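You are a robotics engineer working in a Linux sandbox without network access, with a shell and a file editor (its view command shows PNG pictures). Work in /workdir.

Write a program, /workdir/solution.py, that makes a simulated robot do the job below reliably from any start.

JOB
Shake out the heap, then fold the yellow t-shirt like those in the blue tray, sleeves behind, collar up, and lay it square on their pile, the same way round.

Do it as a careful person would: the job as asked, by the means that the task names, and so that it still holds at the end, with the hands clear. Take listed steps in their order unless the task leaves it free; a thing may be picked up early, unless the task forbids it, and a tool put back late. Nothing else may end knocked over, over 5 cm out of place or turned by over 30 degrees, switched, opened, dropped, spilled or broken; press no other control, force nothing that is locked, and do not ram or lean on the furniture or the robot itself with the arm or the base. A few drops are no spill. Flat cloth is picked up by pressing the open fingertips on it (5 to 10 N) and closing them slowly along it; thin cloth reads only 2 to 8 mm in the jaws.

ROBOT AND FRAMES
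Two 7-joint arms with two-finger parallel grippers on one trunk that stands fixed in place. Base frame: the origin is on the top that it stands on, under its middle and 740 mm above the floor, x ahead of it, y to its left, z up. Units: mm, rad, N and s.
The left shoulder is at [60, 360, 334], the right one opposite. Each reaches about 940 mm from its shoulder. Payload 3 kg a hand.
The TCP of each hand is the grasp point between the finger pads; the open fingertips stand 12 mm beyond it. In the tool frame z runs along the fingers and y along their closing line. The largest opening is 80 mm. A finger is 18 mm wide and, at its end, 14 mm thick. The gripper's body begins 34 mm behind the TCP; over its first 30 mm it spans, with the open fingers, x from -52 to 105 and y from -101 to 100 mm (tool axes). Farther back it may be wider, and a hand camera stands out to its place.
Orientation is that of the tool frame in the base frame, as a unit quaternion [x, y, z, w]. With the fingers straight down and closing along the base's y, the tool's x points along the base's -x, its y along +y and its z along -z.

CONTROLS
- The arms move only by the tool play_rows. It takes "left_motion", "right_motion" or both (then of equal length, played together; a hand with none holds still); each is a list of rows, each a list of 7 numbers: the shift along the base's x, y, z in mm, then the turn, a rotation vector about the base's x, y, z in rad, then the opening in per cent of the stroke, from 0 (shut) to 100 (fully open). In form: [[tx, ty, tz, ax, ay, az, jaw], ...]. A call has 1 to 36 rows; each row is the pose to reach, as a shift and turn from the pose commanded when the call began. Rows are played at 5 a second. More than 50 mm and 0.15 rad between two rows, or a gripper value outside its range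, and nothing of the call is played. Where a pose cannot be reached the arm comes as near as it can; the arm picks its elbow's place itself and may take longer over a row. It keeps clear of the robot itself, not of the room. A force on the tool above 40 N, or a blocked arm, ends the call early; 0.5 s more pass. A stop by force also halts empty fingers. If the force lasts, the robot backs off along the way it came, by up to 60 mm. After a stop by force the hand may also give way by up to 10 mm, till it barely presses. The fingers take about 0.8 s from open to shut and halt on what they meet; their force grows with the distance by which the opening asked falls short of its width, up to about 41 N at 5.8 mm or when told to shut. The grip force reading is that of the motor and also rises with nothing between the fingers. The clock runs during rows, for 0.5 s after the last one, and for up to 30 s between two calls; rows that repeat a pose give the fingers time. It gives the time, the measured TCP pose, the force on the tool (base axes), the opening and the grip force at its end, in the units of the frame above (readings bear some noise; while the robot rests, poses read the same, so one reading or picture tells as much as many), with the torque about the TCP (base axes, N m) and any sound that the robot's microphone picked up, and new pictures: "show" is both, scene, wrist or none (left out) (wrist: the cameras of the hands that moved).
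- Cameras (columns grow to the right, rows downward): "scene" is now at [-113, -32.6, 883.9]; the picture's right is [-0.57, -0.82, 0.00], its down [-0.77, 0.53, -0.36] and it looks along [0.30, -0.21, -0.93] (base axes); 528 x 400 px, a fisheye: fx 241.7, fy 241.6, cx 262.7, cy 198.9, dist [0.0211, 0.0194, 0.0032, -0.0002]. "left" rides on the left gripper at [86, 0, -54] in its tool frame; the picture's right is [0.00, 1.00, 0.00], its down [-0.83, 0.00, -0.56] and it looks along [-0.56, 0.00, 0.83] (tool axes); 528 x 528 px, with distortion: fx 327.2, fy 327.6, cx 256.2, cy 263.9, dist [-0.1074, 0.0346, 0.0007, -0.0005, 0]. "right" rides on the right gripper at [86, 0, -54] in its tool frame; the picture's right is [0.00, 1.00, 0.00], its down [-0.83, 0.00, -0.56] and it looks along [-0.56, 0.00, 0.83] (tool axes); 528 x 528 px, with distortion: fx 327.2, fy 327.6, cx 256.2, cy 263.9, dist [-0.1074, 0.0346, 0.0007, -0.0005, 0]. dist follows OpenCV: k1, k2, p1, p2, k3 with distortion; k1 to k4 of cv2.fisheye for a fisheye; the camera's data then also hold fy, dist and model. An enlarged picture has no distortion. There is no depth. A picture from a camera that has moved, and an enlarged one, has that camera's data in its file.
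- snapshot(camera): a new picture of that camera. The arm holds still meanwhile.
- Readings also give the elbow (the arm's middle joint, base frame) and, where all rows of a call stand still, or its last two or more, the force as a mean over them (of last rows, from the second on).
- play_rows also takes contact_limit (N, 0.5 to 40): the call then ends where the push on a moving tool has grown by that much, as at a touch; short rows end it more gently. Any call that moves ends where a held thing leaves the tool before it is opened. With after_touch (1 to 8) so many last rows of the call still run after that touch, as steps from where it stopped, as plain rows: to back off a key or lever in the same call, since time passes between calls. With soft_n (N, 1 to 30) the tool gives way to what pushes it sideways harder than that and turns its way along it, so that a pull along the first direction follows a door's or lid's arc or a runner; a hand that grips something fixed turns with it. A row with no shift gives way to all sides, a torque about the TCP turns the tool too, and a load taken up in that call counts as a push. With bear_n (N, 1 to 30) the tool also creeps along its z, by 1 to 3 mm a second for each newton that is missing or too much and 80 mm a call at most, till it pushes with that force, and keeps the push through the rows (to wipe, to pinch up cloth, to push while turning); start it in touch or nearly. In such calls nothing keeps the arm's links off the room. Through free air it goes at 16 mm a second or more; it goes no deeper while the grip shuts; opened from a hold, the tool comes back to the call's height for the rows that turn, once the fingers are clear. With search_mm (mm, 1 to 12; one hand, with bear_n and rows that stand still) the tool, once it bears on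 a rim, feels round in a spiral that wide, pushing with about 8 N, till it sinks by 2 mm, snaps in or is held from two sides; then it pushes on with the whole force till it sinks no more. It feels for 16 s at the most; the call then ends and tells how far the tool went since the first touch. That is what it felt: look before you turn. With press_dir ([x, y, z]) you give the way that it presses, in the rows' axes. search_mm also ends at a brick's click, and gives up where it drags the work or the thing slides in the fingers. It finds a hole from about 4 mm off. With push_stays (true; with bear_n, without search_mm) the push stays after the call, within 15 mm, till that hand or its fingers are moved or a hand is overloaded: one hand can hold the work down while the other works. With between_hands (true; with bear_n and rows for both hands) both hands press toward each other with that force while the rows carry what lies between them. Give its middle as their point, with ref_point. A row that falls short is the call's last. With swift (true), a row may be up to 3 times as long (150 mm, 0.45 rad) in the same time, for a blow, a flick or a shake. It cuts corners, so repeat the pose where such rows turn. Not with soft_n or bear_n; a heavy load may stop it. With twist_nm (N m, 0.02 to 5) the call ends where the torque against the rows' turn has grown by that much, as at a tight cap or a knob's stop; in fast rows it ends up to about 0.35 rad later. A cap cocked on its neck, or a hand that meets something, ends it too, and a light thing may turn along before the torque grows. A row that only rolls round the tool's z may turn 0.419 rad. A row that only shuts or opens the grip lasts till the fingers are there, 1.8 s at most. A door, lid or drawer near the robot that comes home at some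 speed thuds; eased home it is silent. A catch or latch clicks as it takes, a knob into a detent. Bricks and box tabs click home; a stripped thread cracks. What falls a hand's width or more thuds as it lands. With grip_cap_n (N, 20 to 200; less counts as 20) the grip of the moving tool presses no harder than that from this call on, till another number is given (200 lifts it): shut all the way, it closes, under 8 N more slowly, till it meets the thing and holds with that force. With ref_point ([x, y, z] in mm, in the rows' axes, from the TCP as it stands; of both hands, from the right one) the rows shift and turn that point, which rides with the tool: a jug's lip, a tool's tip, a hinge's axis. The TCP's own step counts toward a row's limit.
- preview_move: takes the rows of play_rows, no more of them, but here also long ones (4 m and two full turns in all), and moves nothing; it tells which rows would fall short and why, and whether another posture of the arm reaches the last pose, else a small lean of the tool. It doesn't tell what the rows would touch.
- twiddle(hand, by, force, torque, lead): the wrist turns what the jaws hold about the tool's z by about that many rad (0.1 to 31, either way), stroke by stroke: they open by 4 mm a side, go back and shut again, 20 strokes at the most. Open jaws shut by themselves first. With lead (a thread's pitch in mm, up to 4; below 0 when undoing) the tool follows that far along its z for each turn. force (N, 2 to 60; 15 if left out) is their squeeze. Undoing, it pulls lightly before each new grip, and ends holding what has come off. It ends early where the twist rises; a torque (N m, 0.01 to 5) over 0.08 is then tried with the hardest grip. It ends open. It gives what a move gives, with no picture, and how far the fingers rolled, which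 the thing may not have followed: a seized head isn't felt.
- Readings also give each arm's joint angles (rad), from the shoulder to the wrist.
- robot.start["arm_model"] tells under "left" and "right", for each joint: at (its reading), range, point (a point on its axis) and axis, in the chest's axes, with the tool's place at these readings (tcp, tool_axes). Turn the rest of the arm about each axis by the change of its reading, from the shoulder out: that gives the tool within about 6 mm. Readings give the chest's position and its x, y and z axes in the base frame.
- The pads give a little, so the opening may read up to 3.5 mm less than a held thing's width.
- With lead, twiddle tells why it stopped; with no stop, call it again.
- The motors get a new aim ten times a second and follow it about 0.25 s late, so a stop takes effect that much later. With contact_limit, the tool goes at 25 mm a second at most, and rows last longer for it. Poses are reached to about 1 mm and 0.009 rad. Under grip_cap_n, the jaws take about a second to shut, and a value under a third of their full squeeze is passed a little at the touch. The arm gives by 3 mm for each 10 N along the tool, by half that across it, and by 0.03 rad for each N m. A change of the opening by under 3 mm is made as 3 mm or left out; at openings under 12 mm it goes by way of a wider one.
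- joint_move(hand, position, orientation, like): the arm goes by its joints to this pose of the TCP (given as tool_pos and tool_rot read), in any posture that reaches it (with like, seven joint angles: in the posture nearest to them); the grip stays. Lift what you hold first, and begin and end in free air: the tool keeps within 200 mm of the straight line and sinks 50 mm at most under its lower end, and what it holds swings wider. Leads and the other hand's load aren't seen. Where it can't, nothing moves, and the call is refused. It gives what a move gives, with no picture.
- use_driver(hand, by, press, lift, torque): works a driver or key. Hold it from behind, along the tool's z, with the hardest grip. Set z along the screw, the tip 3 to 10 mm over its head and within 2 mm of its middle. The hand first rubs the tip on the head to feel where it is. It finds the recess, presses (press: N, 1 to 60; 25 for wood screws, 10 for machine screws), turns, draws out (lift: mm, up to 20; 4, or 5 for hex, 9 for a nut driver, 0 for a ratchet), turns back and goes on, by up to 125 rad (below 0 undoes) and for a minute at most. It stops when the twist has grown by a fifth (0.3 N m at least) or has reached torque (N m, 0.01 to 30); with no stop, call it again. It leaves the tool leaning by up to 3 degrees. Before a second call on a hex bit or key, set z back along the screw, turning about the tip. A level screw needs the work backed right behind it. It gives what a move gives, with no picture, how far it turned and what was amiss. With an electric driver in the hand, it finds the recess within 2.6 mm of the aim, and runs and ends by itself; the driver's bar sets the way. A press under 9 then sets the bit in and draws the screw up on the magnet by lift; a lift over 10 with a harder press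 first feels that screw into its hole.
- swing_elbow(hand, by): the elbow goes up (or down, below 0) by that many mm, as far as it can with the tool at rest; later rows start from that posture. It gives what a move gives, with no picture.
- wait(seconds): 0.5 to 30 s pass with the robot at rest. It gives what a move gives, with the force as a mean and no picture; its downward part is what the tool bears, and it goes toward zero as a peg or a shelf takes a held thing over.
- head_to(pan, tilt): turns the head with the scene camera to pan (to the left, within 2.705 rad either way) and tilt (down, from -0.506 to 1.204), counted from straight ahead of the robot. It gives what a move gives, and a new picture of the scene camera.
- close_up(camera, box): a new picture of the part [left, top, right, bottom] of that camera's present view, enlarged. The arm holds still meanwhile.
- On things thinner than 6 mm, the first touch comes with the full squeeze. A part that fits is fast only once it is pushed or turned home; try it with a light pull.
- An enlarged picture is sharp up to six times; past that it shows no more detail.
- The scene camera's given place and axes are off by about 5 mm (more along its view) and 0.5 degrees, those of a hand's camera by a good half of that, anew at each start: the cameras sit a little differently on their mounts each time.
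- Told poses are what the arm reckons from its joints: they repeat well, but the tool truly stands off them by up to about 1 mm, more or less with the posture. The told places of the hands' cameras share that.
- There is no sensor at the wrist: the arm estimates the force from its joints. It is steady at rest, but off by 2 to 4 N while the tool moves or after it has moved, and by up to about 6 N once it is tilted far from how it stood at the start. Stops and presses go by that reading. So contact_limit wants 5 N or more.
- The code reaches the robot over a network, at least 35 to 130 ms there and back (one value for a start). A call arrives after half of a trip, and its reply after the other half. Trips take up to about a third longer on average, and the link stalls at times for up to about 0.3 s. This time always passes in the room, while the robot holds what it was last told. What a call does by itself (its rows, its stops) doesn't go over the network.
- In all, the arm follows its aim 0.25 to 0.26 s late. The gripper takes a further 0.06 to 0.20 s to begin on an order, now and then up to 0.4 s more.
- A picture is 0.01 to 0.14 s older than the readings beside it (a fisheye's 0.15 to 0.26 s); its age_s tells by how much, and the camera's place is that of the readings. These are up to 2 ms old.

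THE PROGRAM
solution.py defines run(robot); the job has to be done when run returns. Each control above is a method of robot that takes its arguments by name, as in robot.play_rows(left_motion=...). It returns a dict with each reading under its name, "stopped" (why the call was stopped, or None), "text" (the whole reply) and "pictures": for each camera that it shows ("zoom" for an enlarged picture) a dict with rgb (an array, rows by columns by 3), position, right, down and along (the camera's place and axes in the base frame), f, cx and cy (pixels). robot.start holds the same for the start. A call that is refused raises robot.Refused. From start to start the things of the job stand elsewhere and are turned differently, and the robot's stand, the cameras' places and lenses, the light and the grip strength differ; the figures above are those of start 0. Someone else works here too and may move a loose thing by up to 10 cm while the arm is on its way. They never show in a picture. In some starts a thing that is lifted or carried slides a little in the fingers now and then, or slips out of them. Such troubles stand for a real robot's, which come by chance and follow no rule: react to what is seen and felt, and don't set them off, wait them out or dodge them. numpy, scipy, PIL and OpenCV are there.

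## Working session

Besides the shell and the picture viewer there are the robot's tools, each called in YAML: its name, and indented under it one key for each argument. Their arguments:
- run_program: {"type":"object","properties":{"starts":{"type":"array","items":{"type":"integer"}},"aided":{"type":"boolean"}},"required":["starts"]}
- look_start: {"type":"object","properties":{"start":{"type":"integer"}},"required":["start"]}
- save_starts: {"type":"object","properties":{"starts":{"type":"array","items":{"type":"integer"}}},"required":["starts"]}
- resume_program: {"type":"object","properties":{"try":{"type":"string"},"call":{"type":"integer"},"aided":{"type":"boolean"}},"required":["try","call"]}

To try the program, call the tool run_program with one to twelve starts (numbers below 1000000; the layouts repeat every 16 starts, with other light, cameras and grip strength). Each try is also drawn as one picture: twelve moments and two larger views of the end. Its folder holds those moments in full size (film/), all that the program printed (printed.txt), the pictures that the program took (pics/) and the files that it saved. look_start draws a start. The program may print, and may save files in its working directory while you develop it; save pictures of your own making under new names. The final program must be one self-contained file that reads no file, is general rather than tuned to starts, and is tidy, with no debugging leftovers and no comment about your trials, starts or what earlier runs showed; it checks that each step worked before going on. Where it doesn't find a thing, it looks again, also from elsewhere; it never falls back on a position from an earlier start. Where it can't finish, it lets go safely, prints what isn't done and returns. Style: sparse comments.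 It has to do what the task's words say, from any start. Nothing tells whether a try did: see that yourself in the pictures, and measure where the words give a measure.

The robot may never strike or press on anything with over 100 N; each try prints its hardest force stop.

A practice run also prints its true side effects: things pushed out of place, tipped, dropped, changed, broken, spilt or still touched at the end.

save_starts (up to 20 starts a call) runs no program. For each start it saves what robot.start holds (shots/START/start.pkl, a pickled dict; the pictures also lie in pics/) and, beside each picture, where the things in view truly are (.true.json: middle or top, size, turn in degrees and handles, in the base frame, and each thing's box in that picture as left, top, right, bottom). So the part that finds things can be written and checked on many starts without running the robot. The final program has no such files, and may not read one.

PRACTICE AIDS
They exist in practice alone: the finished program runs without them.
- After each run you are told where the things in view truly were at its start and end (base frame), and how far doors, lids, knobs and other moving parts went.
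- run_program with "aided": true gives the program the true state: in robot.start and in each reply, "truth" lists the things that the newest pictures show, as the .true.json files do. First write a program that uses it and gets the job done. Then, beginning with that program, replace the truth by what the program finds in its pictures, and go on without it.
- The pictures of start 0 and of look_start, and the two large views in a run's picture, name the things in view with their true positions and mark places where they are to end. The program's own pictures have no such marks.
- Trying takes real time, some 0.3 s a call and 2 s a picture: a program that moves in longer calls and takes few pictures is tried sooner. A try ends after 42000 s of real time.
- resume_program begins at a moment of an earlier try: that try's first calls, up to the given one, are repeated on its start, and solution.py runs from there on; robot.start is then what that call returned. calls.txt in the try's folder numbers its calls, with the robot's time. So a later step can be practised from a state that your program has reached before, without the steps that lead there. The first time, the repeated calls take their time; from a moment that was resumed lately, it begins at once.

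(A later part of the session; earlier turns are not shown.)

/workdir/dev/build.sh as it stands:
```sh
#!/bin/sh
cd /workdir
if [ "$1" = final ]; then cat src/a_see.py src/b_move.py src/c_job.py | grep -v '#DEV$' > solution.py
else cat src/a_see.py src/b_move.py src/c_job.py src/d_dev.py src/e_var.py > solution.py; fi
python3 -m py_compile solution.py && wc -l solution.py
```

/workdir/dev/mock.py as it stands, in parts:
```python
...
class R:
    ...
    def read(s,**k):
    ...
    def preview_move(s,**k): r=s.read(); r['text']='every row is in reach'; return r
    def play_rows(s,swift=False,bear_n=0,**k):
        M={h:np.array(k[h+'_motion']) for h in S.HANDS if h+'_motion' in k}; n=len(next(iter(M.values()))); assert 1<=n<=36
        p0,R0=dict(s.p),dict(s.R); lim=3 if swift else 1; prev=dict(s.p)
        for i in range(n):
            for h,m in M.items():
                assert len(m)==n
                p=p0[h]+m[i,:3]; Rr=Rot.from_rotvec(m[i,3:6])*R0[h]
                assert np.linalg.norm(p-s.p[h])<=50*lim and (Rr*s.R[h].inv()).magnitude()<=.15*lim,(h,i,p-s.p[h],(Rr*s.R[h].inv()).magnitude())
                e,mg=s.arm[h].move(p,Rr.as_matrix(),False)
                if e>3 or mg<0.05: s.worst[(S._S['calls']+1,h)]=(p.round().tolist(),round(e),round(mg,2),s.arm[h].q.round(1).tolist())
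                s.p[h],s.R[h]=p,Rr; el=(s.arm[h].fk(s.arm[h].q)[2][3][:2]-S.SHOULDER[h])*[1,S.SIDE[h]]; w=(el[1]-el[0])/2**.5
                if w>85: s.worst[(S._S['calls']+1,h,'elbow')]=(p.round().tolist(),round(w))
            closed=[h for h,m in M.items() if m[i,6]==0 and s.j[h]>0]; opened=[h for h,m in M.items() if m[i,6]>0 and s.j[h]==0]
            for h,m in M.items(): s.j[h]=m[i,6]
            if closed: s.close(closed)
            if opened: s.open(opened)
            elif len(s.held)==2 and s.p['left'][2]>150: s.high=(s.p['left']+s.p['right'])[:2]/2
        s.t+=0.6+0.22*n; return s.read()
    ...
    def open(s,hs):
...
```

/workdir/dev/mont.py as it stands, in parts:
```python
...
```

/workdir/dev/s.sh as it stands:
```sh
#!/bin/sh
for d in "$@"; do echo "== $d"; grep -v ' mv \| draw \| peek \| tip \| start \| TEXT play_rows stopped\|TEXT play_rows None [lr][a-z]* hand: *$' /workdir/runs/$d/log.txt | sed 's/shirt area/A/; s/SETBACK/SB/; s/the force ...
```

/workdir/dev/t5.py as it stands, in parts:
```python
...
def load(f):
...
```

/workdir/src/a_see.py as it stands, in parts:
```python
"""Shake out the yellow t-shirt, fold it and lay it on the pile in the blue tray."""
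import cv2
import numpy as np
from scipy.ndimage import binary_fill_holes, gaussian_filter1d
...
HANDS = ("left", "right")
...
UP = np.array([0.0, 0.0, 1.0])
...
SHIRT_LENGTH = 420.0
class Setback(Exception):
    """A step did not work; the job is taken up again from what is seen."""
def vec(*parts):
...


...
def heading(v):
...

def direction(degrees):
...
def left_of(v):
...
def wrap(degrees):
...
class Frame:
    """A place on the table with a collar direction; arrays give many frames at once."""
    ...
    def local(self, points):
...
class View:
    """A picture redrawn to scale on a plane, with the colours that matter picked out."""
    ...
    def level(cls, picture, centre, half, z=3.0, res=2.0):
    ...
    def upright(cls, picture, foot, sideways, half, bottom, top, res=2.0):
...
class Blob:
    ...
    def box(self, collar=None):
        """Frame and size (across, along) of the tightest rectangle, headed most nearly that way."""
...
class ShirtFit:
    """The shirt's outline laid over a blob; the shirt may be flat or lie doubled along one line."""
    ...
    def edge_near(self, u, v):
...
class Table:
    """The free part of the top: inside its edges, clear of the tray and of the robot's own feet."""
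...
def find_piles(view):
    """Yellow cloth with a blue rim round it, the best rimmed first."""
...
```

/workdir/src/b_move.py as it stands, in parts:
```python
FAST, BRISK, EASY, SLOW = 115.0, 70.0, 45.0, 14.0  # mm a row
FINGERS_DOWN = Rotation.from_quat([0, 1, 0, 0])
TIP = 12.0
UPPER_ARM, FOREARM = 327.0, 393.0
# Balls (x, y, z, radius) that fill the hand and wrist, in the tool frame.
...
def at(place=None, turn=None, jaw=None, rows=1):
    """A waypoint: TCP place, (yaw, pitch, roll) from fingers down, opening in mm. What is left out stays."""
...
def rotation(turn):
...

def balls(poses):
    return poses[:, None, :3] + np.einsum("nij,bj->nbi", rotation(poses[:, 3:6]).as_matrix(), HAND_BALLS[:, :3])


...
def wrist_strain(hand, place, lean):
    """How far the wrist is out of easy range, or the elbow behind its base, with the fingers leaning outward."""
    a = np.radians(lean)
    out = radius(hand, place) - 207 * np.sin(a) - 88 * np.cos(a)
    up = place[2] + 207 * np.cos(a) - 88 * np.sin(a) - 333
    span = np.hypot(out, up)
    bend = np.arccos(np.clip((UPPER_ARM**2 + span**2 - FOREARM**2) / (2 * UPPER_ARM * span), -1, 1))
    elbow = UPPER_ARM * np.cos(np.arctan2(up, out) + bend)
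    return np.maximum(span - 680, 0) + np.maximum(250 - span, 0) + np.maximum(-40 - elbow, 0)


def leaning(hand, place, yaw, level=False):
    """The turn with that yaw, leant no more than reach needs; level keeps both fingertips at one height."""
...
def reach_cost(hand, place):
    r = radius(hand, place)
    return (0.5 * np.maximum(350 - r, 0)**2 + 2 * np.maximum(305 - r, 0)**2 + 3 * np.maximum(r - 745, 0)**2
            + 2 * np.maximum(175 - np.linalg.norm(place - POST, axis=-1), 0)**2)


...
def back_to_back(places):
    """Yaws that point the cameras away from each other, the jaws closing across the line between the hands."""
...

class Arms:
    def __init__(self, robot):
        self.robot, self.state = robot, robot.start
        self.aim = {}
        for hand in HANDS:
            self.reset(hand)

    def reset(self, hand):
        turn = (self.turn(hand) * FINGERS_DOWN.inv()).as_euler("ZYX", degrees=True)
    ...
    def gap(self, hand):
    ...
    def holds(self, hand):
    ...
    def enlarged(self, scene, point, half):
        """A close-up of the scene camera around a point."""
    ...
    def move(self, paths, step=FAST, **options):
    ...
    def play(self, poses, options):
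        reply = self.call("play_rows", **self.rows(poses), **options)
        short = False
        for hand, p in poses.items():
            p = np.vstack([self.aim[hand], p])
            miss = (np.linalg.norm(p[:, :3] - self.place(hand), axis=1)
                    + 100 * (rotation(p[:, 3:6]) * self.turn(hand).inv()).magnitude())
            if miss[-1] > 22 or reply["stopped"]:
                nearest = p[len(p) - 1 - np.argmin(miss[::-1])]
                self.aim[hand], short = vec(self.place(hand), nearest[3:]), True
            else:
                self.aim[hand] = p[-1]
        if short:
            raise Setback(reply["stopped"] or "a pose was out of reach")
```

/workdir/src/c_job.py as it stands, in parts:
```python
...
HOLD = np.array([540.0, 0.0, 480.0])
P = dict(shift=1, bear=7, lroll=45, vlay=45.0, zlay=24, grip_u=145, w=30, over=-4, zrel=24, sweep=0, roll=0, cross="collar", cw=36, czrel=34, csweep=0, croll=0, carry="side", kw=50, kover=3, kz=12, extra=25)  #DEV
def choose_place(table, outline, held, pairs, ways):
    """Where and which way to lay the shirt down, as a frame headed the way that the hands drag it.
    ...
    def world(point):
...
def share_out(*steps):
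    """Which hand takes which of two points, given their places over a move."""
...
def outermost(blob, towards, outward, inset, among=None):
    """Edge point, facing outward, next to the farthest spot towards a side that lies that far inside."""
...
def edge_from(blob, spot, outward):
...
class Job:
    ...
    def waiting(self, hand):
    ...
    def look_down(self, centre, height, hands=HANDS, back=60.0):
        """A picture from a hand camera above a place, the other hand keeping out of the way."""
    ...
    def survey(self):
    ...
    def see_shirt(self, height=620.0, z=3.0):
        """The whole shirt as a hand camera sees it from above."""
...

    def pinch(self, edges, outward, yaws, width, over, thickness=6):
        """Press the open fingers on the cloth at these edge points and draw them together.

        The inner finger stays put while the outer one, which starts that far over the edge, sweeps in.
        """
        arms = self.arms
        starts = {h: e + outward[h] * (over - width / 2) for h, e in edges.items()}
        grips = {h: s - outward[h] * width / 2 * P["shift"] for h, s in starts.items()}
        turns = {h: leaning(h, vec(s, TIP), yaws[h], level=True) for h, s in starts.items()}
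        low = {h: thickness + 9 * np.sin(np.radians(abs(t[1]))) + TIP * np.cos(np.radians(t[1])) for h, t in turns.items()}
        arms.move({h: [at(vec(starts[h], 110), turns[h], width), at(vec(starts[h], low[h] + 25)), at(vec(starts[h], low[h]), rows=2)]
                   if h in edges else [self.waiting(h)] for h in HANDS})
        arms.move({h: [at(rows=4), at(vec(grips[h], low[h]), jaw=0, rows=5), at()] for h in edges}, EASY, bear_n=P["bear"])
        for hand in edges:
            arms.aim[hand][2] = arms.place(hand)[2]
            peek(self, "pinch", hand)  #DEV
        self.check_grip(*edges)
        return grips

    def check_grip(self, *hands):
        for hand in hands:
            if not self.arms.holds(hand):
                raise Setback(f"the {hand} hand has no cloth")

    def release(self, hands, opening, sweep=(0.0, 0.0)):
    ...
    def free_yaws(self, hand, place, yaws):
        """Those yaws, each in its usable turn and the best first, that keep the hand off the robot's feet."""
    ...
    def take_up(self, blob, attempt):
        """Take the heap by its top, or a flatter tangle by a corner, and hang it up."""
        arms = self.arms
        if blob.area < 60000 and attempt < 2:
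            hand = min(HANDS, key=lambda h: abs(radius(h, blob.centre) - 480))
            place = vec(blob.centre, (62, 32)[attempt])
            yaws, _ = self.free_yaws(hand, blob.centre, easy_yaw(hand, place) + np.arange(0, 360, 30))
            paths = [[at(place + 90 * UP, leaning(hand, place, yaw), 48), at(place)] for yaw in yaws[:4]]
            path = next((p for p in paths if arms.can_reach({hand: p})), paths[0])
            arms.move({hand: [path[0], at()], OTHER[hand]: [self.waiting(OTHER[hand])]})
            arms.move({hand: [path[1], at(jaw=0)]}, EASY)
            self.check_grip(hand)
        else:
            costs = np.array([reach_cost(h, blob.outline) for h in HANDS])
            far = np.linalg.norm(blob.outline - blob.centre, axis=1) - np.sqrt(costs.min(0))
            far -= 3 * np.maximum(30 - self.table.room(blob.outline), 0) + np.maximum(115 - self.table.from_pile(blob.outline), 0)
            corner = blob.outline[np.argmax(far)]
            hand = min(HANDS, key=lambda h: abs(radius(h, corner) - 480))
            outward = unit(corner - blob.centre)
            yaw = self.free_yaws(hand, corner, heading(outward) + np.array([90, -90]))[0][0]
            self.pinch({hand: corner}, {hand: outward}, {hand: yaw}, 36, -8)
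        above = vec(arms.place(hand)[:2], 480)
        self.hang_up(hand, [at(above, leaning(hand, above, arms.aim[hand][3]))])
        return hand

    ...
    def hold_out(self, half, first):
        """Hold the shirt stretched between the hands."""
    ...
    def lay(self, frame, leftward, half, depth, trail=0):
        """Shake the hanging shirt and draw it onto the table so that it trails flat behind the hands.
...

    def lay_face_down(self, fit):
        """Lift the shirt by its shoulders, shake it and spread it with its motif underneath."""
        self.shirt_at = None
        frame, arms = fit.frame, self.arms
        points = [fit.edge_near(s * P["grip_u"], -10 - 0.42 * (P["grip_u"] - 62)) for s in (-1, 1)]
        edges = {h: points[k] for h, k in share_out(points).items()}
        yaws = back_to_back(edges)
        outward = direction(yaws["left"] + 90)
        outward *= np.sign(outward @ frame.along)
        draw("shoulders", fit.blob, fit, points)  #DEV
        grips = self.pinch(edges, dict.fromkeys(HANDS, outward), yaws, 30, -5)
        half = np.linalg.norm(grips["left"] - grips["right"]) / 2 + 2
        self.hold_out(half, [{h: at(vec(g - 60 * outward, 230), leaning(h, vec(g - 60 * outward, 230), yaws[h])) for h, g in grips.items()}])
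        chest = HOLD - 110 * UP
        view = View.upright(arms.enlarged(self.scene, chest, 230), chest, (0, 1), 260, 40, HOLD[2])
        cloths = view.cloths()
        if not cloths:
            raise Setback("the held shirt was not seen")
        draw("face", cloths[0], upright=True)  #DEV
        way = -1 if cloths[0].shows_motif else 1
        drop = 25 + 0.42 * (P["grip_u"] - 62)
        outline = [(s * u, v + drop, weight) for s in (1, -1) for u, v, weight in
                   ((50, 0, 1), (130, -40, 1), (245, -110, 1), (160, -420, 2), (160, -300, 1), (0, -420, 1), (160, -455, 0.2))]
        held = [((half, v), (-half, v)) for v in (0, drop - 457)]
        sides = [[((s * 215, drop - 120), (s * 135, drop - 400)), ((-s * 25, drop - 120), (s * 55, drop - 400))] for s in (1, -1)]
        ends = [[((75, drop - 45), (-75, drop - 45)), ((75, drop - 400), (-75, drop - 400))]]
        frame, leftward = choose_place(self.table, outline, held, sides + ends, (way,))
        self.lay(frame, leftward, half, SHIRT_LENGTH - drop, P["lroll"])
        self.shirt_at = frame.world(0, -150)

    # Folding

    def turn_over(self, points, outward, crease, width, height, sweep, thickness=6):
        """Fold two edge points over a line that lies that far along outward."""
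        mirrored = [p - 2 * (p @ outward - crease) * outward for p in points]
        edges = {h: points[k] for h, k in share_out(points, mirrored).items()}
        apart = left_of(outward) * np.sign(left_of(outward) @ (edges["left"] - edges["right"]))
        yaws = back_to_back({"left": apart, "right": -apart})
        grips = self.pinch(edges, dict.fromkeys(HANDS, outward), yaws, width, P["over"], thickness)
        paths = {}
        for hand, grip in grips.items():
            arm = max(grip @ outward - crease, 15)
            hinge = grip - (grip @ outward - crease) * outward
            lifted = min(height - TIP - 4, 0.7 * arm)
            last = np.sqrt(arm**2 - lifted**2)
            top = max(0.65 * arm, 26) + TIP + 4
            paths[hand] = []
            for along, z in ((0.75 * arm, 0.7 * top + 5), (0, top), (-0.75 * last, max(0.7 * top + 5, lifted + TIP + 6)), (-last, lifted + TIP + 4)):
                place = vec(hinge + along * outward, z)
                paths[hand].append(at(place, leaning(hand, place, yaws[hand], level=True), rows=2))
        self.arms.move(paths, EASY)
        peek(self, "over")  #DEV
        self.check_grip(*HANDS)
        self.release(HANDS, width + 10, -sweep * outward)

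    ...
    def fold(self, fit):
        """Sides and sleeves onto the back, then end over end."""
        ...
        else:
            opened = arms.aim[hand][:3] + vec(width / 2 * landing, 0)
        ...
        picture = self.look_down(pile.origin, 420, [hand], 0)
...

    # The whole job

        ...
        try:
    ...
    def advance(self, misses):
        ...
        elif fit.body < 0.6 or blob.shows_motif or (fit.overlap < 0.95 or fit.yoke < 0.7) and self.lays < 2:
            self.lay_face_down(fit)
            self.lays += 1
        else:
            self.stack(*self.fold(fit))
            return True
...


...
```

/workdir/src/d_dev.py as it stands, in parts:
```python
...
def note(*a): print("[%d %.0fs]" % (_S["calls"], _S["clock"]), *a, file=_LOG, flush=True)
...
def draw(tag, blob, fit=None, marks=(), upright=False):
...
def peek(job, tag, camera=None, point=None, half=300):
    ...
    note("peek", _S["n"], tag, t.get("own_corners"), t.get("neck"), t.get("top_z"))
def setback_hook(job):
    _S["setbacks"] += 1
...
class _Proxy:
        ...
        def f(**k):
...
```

```bash
cd /workdir
grep 'draw 33\|draw 21' runs/010_start1/log.txt
python3 - <<'EOF'
import re
p='/workdir/src/b_move.py'; s=open(p).read()
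s=s.replace('''TIP = 12.0
''','''TIP, FINGER = 12.0, 14.0
''')
s=s.replace('''def balls(poses):''','''def drop_to_tips(turn, opening):
    """How far the lowest corner of the fingertips lies below the TCP."""
    corners = [(x, y * (opening / 2 + FINGER), TIP) for x in (-9, 9) for y in (-1, 1)]
    return -rotation(turn).apply(corners)[:, 2].min()


def tilted(turn, towards, degrees):
    """That turn, rolled so that the fingers point that much towards a side."""
    return vec(turn[:2], degrees * np.sign(left_of(direction(turn[0])) @ towards))


def balls(poses):''')
s=s.replace('''    """How far the wrist is out of easy range, or the elbow behind its base, with the fingers leaning outward."""''','''    """How far the wrist is out of easy range or too straight, or the elbow behind its base, at an outward lean."""''')
s=s.replace('''    elbow = UPPER_ARM * np.cos(np.arctan2(up, out) + bend)
    return np.maximum(span - 680, 0) + np.maximum(250 - span, 0) + np.maximum(-40 - elbow, 0)
''','''    elbow_out, elbow_up = (UPPER_ARM * f(np.arctan2(up, out) + bend) for f in (np.cos, np.sin))
    wrist = np.degrees(np.arctan2(up - elbow_up, out - elbow_out)) + 78 - lean
    return (np.maximum(span - 680, 0) + np.maximum(250 - span, 0) + np.maximum(-40 - elbow_out, 0)
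            + 0.5 * np.maximum(14 - wrist, 0))
''')
s=s.replace('''    return (0.5 * np.maximum(350 - r, 0)**2 + 2 * np.maximum(305 - r, 0)**2 + 3 * np.maximum(r - 745, 0)**2
            + 2 *''','''    return (0.04 * np.maximum(430 - r, 0)**2 + 0.5 * np.maximum(350 - r, 0)**2 + 2 * np.maximum(305 - r, 0)**2
            + 3 * np.maximum(r - 745, 0)**2 + 2 *''')
s=s.replace('''            raise Setback(reply["stopped"] or "a pose was out of reach")''','''            raise ForceStop(reply["stopped"]) if reply["stopped"] else Setback("a pose was out of reach")''')
s=s.replace('''class Arms:''','''class ForceStop(Setback):
    """The robot ended a move early."""


class Arms:''')
open(p,'w').write(s)

p='/workdir/src/c_job.py'; s=open(p).read()
a=s.index('    def pinch(self'); b=s.index('    def check_grip')
s=s[:a]+'''    def pinch(self, edges, outward, yaws, width=36, over=3, tilt=4, thickness=4):
        """Take the cloth at these edge points; a hand that comes up empty tries again farther in."""
        grips, empty = {}, dict(edges)
        for attempt in range(3):
            idle = {h: [self.waiting(h)] for h in HANDS if h not in edges}
            grips.update(self.press_and_shut(empty, outward, yaws, width + 6 * attempt, over - 7 * attempt,
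                                             tilt / (1 + attempt), thickness, idle))
            empty = {h: e for h, e in edges.items() if not self.arms.holds(h)}
            for hand in edges:  #DEV
                peek(self, "pinch", hand)  #DEV
            if not empty:
                return grips
            note("MISSED", list(empty))  #DEV
            self.arms.move({h: [at(self.arms.place(h) + 25 * UP)] for h in empty}, EASY)
        raise Setback("the cloth could not be pinched")

    def press_and_shut(self, edges, outward, yaws, width, over, tilt, thickness, idle):
        """The inner finger rests on the cloth while the outer one, tilted down to the table, sweeps the edge in."""
        arms = self.arms
        approach, sweep, grips = dict(idle), {}, {}
        for hand, edge in edges.items():
            out = outward[hand]
            turn = tilted(leaning(hand, vec(edge, TIP), yaws[hand], level=True), -out, tilt)
            tip = rotation(turn).apply([0, 0, TIP])[:2]
            across = out * np.cos(np.radians(tilt))
            grips[hand] = edge + over * out - width * across
            clear = max(thickness - (width + FINGER) * np.sin(np.radians(tilt)), 0) + 2
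            start, end = (vec(grips[hand] + gap / 2 * across - tip, drop_to_tips(turn, gap) + clear) for gap in (width, 1.5 * thickness))
            approach[hand] = [at(vec(start[:2], 110), turn, width), at(start + 25 * UP), at(start, rows=2)]
            sweep[hand] = [at(rows=3), at(end, jaw=1.5 * thickness, rows=5)]
        arms.move(approach)
        with suppress(ForceStop):
            arms.move(sweep, EASY, bear_n=P["bear"], press_dir=[0, 0, -1])
        for _ in range(3):
            with suppress(ForceStop):
                arms.move({h: [at(jaw=0), at(arms.place(h) + 6 * UP, rows=2)] if 0 else [at(arms.place(h) + 2 * UP, jaw=0), at(arms.place(h) + 7 * UP, rows=2)] for h in edges}, EASY)
                break
        return grips

'''+s[b:]
s=s.replace("[at(jaw=0), at(arms.place(h) + 6 * UP, rows=2)] if 0 else ","")
s=s.replace("self.pinch({hand: corner}, {hand: outward}, {hand: yaw}, 36, -8)","self.pinch({hand: corner}, {hand: outward}, {hand: yaw}, 40, -6, 0, 7)")

a=s.index('    def lay_face_down'); b=s.index('    # Folding')
s=s[:a]+'''    def lift_edge(self, fit, points, outward):
        """Pinch two points of one edge and hold the shirt out by them; gives half their distance and the edge's way."""
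        self.shirt_at = None
        edges = {h: points[k] for h, k in share_out(points).items()}
        yaws = back_to_back(edges)
        ahead = direction(yaws["left"] + 90)
        way = np.sign(ahead @ outward)
        draw("edge", fit.blob, fit, points)  #DEV
        grips = self.pinch(edges, dict.fromkeys(HANDS, way * ahead), yaws)
        half = np.linalg.norm(grips["left"] - grips["right"]) / 2 + 2
        above = {h: vec(g - 60 * way * ahead, 230) for h, g in grips.items()}
        self.hold_out(half, [{h: at(p, leaning(h, p, yaws[h])) for h, p in above.items()}])
        return half, way

    def spread(self, half, held_at, way):
        """Lay the held shirt where it can be folded; held_at is the place of the grips along the shirt."""
        by_hem = held_at < -SHIRT_LENGTH / 2
        depth = -held_at if by_hem else SHIRT_LENGTH + held_at

        def spot(u, v):
            return u, held_at - v if by_hem else v - held_at

        outline = [(*spot(s * u, v), weight) for s in (1, -1) for u, v, weight in
                   ((50, 0, 1), (130, -40, 1), (250, -105, 2), (205, -188, 1), (160, -420, 2), (160, -300, 1), (0, -420, 1))]
        outline += [(s * 100, -depth - 35, 0.2) for s in (1, -1)]
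        held = [((half, v), (-half, v)) for v in (0, -depth - 37)]
        sides = [[(spot(s * 215, -120), spot(s * 135, -400)), (spot(-s * 25, -120), spot(s * 55, -400))] for s in (1, -1)]
        ends = [[(spot(75, v), spot(-75, v)) for v in (-45, -400)]]
        frame, leftward = choose_place(self.table, outline, held, sides + ends, (way,))
        self.lay(frame, leftward, half, depth, 0 if by_hem else P["lroll"])
        self.shirt_at = frame.world(*spot(0, -SHIRT_LENGTH / 2))

    def lay_by_shoulders(self, fit):
        """Lift the shirt by its shoulders, shake it and spread it with its motif underneath."""
        v = -10 - 0.42 * (P["grip_u"] - 62)
        half, _ = self.lift_edge(fit, [fit.edge_near(s * P["grip_u"], v) for s in (-1, 1)], fit.frame.along)
        chest = HOLD - 110 * UP
        view = View.upright(self.arms.enlarged(self.scene, chest, 230), chest, (0, 1), 260, 40, HOLD[2])
        cloths = view.cloths()
        if not cloths:
            raise Setback("the held shirt was not seen")
        draw("face", cloths[0], upright=True)  #DEV
        self.spread(half, v - 25, -1 if cloths[0].shows_motif else 1)

    def lay_by_hem(self, fit):
        """The same by the hem's corners, which leaves collar and sleeves trailing flat."""
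        down = -fit.frame.along
        points = [outermost(fit.blob, down + s * fit.frame.across, down, 17) for s in (-1, 1)]
        half, way = self.lift_edge(fit, points, down)
        self.spread(half, 28 - SHIRT_LENGTH, -way if fit.blob.shows_motif else way)

'''+s[b:]

a=s.index('    def turn_over'); b=s.index('    # The whole job')
s=s[:a]+'''    def turn_over(self, points, outward, creases, heights, sweep, **grip):
        """Fold two edge points over creases that lie that far along outward, and let go at those heights."""
        mirrored = [p - 2 * (p @ outward - c) * outward for p, c in zip(points, creases)]
        share = share_out(points, mirrored)
        edges = {h: points[k] for h, k in share.items()}
        apart = left_of(outward) * np.sign(left_of(outward) @ (edges["left"] - edges["right"]))
        yaws = back_to_back({"left": apart, "right": -apart})
        grips = self.pinch(edges, dict.fromkeys(HANDS, outward), yaws, **grip)
        paths = {}
        for hand, grip in grips.items():
            crease, height = creases[share[hand]], heights[share[hand]]
            arm = max(grip @ outward - crease, 15)
            hinge = grip - (grip @ outward - crease) * outward
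            top = max(0.65 * arm, 26) + TIP + 4
            paths[hand] = []
            for along, z in ((0.75 * arm, 0.7 * top + 5), (0, top), (-0.75 * arm, max(0.7 * top + 5, height + 3)), (-arm, height)):
                place = vec(hinge + along * outward, z)
                paths[hand].append(at(place, tilted(leaning(hand, place, yaws[hand], level=True), outward, 0), rows=2))
        self.arms.move(paths, EASY)
        peek(self, "over")  #DEV
        self.check_grip(*HANDS)
        self.release(HANDS, 40, -sweep * outward)

    def fold_side(self, fit, side, crease, height):
        frame, blob = fit.frame, fit.blob
        outward = side * frame.across
        sleeve = outermost(blob, outward + 0.15 * frame.along, outward, 17, lambda p: frame.local(p)[:, 1] > -215)
        hem = outermost(blob, outward - frame.along, outward, 17)
        draw("side", blob, fit, [sleeve, hem])  #DEV
        crease += frame.origin @ outward
        self.turn_over([sleeve, hem], outward, [crease - P["in_sleeve"], crease - P["in_hem"]], [height, 22], P["sweep"])

    def fold_sides(self, fit):
        width, length = self.pile_size
        frame = fit.frame
        self.shirt_at = frame.world(0, -SHIRT_LENGTH / 2)
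        self.fold_side(fit, 1, width / 2, 23)
        fit = ShirtFit(self.see_shirt())
        note("fit %.2f yoke %.2f body %.2f" % (fit.overlap, fit.yoke, fit.body), fit.frame.origin.round() - frame.origin.round(), round(wrap(fit.frame.angle - frame.angle)))  #DEV
        if np.linalg.norm(fit.frame.origin - frame.origin) > 25 or abs(wrap(fit.frame.angle - frame.angle)) > 8:
            fit.frame = frame
        self.fold_side(fit, -1, width / 2, 28)
        return frame

    def fold_across(self, frame):
        width, length = self.pile_size
        strip = self.see_shirt(z=6)
        profile(strip, frame)  #DEV
        frame, size = strip.box(frame.angle)
        note("strip", size.round())  #DEV
        end = 1 if P["cross"] == "collar" else -1
        outward = end * frame.along
        points = [edge_from(strip, frame.world(s * (width / 2 - 24), 0), outward) for s in (-1, 1)]
        draw("strip", strip, marks=points)  #DEV
        crease = frame.world(0, size[1] / 2 - length + 4) @ outward
        self.turn_over(points, outward, [crease] * 2, [P["czrel"]] * 2, P["csweep"], width=P["cw"], tilt=8, thickness=7)
        self.shirt_at = frame.world(0, -end * 100)
        return frame.angle + (180 if end > 0 else 0)

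    # Stacking

    def stack(self, angle):
        arms, hand, pile = self.arms, self.pile_hand, self.pile
        parcel = self.see_shirt(450, z=10)
        frame, size = parcel.box(angle)
        note("parcel", size.round(), round(wrap(frame.angle)), frame.origin.round()); draw("parcel", parcel); peek(self, "parcel", point=vec(frame.origin, 10), half=170)  #DEV
        flip = not parcel.shows_motif
        outward, landing = -frame.along, -pile.along
        edge = edge_from(parcel, frame.origin, outward)
        target = pile.world(0, -size[1] / 2 + P["kw"] - P["kover"])
        swing = heading(landing) - heading(outward) + 180 * flip
        choices = []
        for yaw in heading(outward) + np.array([90, -90]):
            (pick,), (cost,) = self.free_yaws(hand, edge, [yaw])
            (put,), (more,) = self.free_yaws(hand, target, [yaw + swing])
            choices.append((cost + more + 0.1 * abs(put - pick), pick, put))
        cost, pick, put = min(choices)
        note("carry cost", int(cost), edge.round(), target.round(), int(pick), int(put))  #DEV
        grip = self.pinch({hand: edge}, {hand: outward}, {hand: pick}, P["kw"], P["kover"], P["ktilt"], 12)[hand]
        depth = np.max((grip - parcel.outline) @ outward)
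        floor = self.pile_top + TIP + P["kfloor"]

        def waypoint(spot, z, yaw):
            return at(vec(spot, z), leaning(hand, vec(spot, z), yaw, level=z < floor + 30))

        arms.move({hand: [waypoint(grip - 0.1 * depth * outward, 0.4 * depth + TIP, pick)]}, 30.0)
        peek(self, "lifting", half=160); peek(self, "lifting", hand)  #DEV
        arms.move({hand: [waypoint(grip - 0.55 * depth * outward, depth + TIP, pick),
                          waypoint(grip - 0.7 * depth * outward, floor + depth + 45, pick)]}, EASY)
        peek(self, "lifted", half=200); peek_other(self, hand)  #DEV
        start = target - (depth + P["extra"]) * landing
        arms.move({hand: [waypoint(start, floor + depth + 45, put)]}, EASY)
        peek(self, "carried", half=200)  #DEV
        self.check_grip(hand)
        arms.move({hand: [waypoint(start, floor + depth + 10, put), waypoint(start + 50 * landing, floor + depth - 25, put),
                          waypoint(target, floor, put)]}, 30.0)
        peek(self, "placed", half=180)  #DEV
        opened = arms.aim[hand][:3] + vec(P["kw"] / 2 * landing, 0)
        arms.move({hand: [at(opened, jaw=P["kw"] + 10, rows=5), at(), at(opened + 80 * UP)]}, EASY)
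        picture = self.look_down(pile.origin, 420, [hand], 0)
        final = (find_piles(View.level(picture, pile.origin, (250, 250), z=self.pile_top, res=1)) + [None])[0]
        draw("final", final, marks=[pile.world(u * 94, v * 114) for u in (1, -1) for v in (1, -1)])  #DEV
        arms.move({hand: [self.waiting(hand)]})
        peek(self, "final", point=vec(pile.origin, 40), half=170)  #DEV

'''+s[b:]
s=s.replace('''            self.lay_face_down(fit)
''','''            self.lay_by_shoulders(fit)
''').replace("self.stack(*self.fold(fit))","self.stack(self.fold_across(self.fold_sides(fit)))")
s=re.sub(r'P = dict\(.*\n','P = dict(bear=6, lroll=0, vlay=45.0, zlay=24, grip_u=145, in_sleeve=8, in_hem=5, sweep=25, cross="collar", cw=40, czrel=30, csweep=30, kw=48, kover=3, ktilt=18, kfloor=20, extra=20)  #DEV\n',s)
open(p,'w').write(s)

p='/workdir/src/a_see.py'; s=open(p).read()
s=s.replace('import cv2\n','from contextlib import suppress\n\nimport cv2\n',1)
open(p,'w').write(s)

p='/workdir/src/d_dev.py'; s=open(p).read()
s=s.replace('def setback_hook','''def profile(blob, frame):
    q = frame.local(blob.outline)
    note("profile", [(int(b[:, 0].min()), int(b[:, 0].max())) for b in (q[np.abs(q[:, 1] - v) < 12] for v in (-40, -100, -170, -240, -310, -390)) if len(b)], "v", int(q[:, 1].min()), int(q[:, 1].max()))
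def peek_other(job, hand): pass
def setback_hook''')
open(p,'w').write(s)
EOF
cat > src/e_var.py <<'EOF'
LIMITS = dict(setbacks=0, clock=330, real=2700)
VARIANTS = {}
def _job(robot, name):
    job = Job(robot); f = "/workdir/dev/state_%s.pkl" % name
    if os.path.exists(f):
        d = pickle.load(open(f, "rb"))
        job.scene, job.pile, job.pile_size, job.pile_top, job.pile_hand = d["scene"], Frame(*d["pile"]), d["size"], d["top"], d["hand"]
        job.table = Table.__new__(Table); job.table.tray, job.table.edges = job.pile, d["edges"]
        job.shirt_at = np.array(_S["truth"]["middle"][:2]) if _S["truth"] and "middle" in _S["truth"] else np.array([430.0, 20])
    else:
        job.survey()
        try: pickle.dump(dict(scene=job.scene, pile=(job.pile.origin, job.pile.angle), size=job.pile_size, top=job.pile_top, hand=job.pile_hand, edges=job.table.edges), open(f, "wb"))
        except OSError as e: note("no save", e)
    for h in HANDS:
        if job.arms.gap(h) < 25: job.arms.aim[h][6] = 0
    return job
def _state(job):
    blob = job.see_shirt(); fit = ShirtFit(blob)
    note("shirt area", int(blob.area), blob.shows_motif, "fit %.2f yoke %.2f body %.2f" % (fit.overlap, fit.yoke, fit.body), fit.frame.origin.round(), round(fit.frame.angle)); draw("state", blob, fit)
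    return fit
def dev_main(robot):
    job = _job(robot, "12")
    job.lay_by_hem(_state(job))
    fit = _state(job)
    if fit.overlap < 0.93: return
    job.stack(job.fold_across(job.fold_sides(fit)))
EOF
dev/build.sh; sed -i 's/def play_rows(s,swift=False,bear_n=0,\*\*k)/def play_rows(s,swift=False,bear_n=0,press_dir=0,**k)/' dev/mock.py
cp src/e_var.py /tmp/e_var.py; printf 'LIMITS = dict(setbacks=0, clock=330, real=2700)\nVARIANTS = {}\n' > src/e_var.py; dev/build.sh; python3 dev/mock.py 12; cp /tmp/e_var.py src/e_var.py; dev/build.sh
```

```text
[56 77s] draw 21 state [[470.0, 231.0, 2.0], [627.0, -3.0, 11.0], [506.0, -230.0, 1.0], [181.0, 76.0, 9.0]] [277.0, -155.0, 2.0] 28.0 0.9
[87 125s] draw 33 state [[481.0, 245.0, 8.0], [684.0, -2.0, 2.0], [474.0, -278.0, 7.0], [181.0, 85.0, 8.0]] [264.0, -148.0, 2.0] 20.0 0.98
1205 solution.py
1181 solution.py
== 12 1 t=123 ['place [300. 120.] 150 cost 1805', 'place [520. -80.] -50 cost 15182', 'carry cost 46 [412.  54.] [ 305. -530.] 39 137', 'END']
   IK (50, 'right') ([312.0, -193.0, 42.0], 0, (0.02), [1.0, 0.2, -0.1, 2.8, 1.4, 0.0, -2.8])
   IK (77, 'left') ([334.0, 270.0, 110.0], 1, (0.0), [0.3, -0.2, 0.0, 3.0, 0.2, 0.4, -2.3])
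   IK (78, 'left') ([360.0, 288.0, 149.0], 0, (0.01), [0.2, -0.3, 0.1, 3.0, 0.2, 0.5, -2.1])
   IK (90, 'right', 'elbow') ([445.0, -380.0, 309.0], 114)
1205 solution.py
```

resume_program:
  try: "008_start12"
  call: 47
  aided: true

```text
start 12: the program ran to its end; ended at 166 s after 70 calls; force stops 0; side effects: none; picture: runs/013_start12/film.png
truly, at the start (base frame, mm): yellow t-shirt middle [362.0, -110.0, 31.0], its own corners (two of the hem, then the upper outer ends) [[405.0, -104.0, 2.0], [358.0, -141.0, 1.0], [327.0, -196.0, 1.0], [367.0, -50.0, 1.0]], the middle of its top edge [312.0, -141.0, 22.0], 20% lying open; folded yellow t-shirt middle [354.0, -483.0, 35.0], turned -43.0 degrees; folded yellow t-shirt middle [358.0, -473.0, 14.0], turned -46.0 degrees; shirt tray middle [349.0, -482.0, 6.0], turned -45.0 degrees
truly, at the end (base frame, mm): yellow t-shirt middle [346.0, -473.0, 61.0], its own corners (two of the hem, then the upper outer ends) [[438.0, -383.0, 66.0], [480.0, -416.0, 56.0], [327.0, -498.0, 51.0], [323.0, -454.0, 66.0]], the middle of its top edge [425.0, -440.0, 77.0], 25% lying open; folded yellow t-shirt middle [354.0, -484.0, 35.0], turned -43.0 degrees; folded yellow t-shirt middle [358.0, -474.0, 14.0], turned -46.0 degrees; shirt tray middle [349.0, -482.0, 6.0], turned -45.0 degrees
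```

```bash
cd /workdir; dev/s.sh 013_start12; cd runs/013_start12; ls d*.png | tr '\n' ' '; python3 ../../dev/mont.py ../../view/m.png 5 300 d*.png
```

```text
== 013_start12
[6 70s] pile [ 349. -476.] 45 [187. 224.] top 37.0 rays 17 [6 70s] edges [(-44, 477), (44, 546)] [8 72s] A 142720 False fit 0.98 yoke 0.89 body 0.85 [ 565. -123.] -48 [14 83s] place [300. 160.] 130 cost 15738 [21 98s] A 141620 False fit 0.95 yoke 0.83 body 0.82 [ 567. -133.] -48 [31 112s] fit 0.93 yoke 0.78 body 0.38 [25. 22.] 6 [41 125s] profile [(-87, 86), (-85, 86), (-84, 88), (-82, 90), (-74, 92), (-80, 94)] v -435 0 [41 125s] strip [178. 437.] [51 143s] parcel [187. 223.] 139 [329. 132.] [52 143s] carry cost 29 [412.  58.] [ 303. -523.] 48 -44 [70 166s] END 
d01_state.png d02_edge.png d03_pinch.png d04_pinch.png d05_held.png d06_state.png d07_side.png d08_pinch.png d09_pinch.png d10_over.png d11_side.png d12_pinch.png d13_pinch.png d14_over.png d15_strip.png d16_pinch.png d17_pinch.png d18_over.png d19_parcel.png d20_parcel.png d21_pinch.png d22_lifting.png d23_lifting.png d24_lifted.png d25_carried.png d26_placed.png d27_final.png d28_final.png 
```

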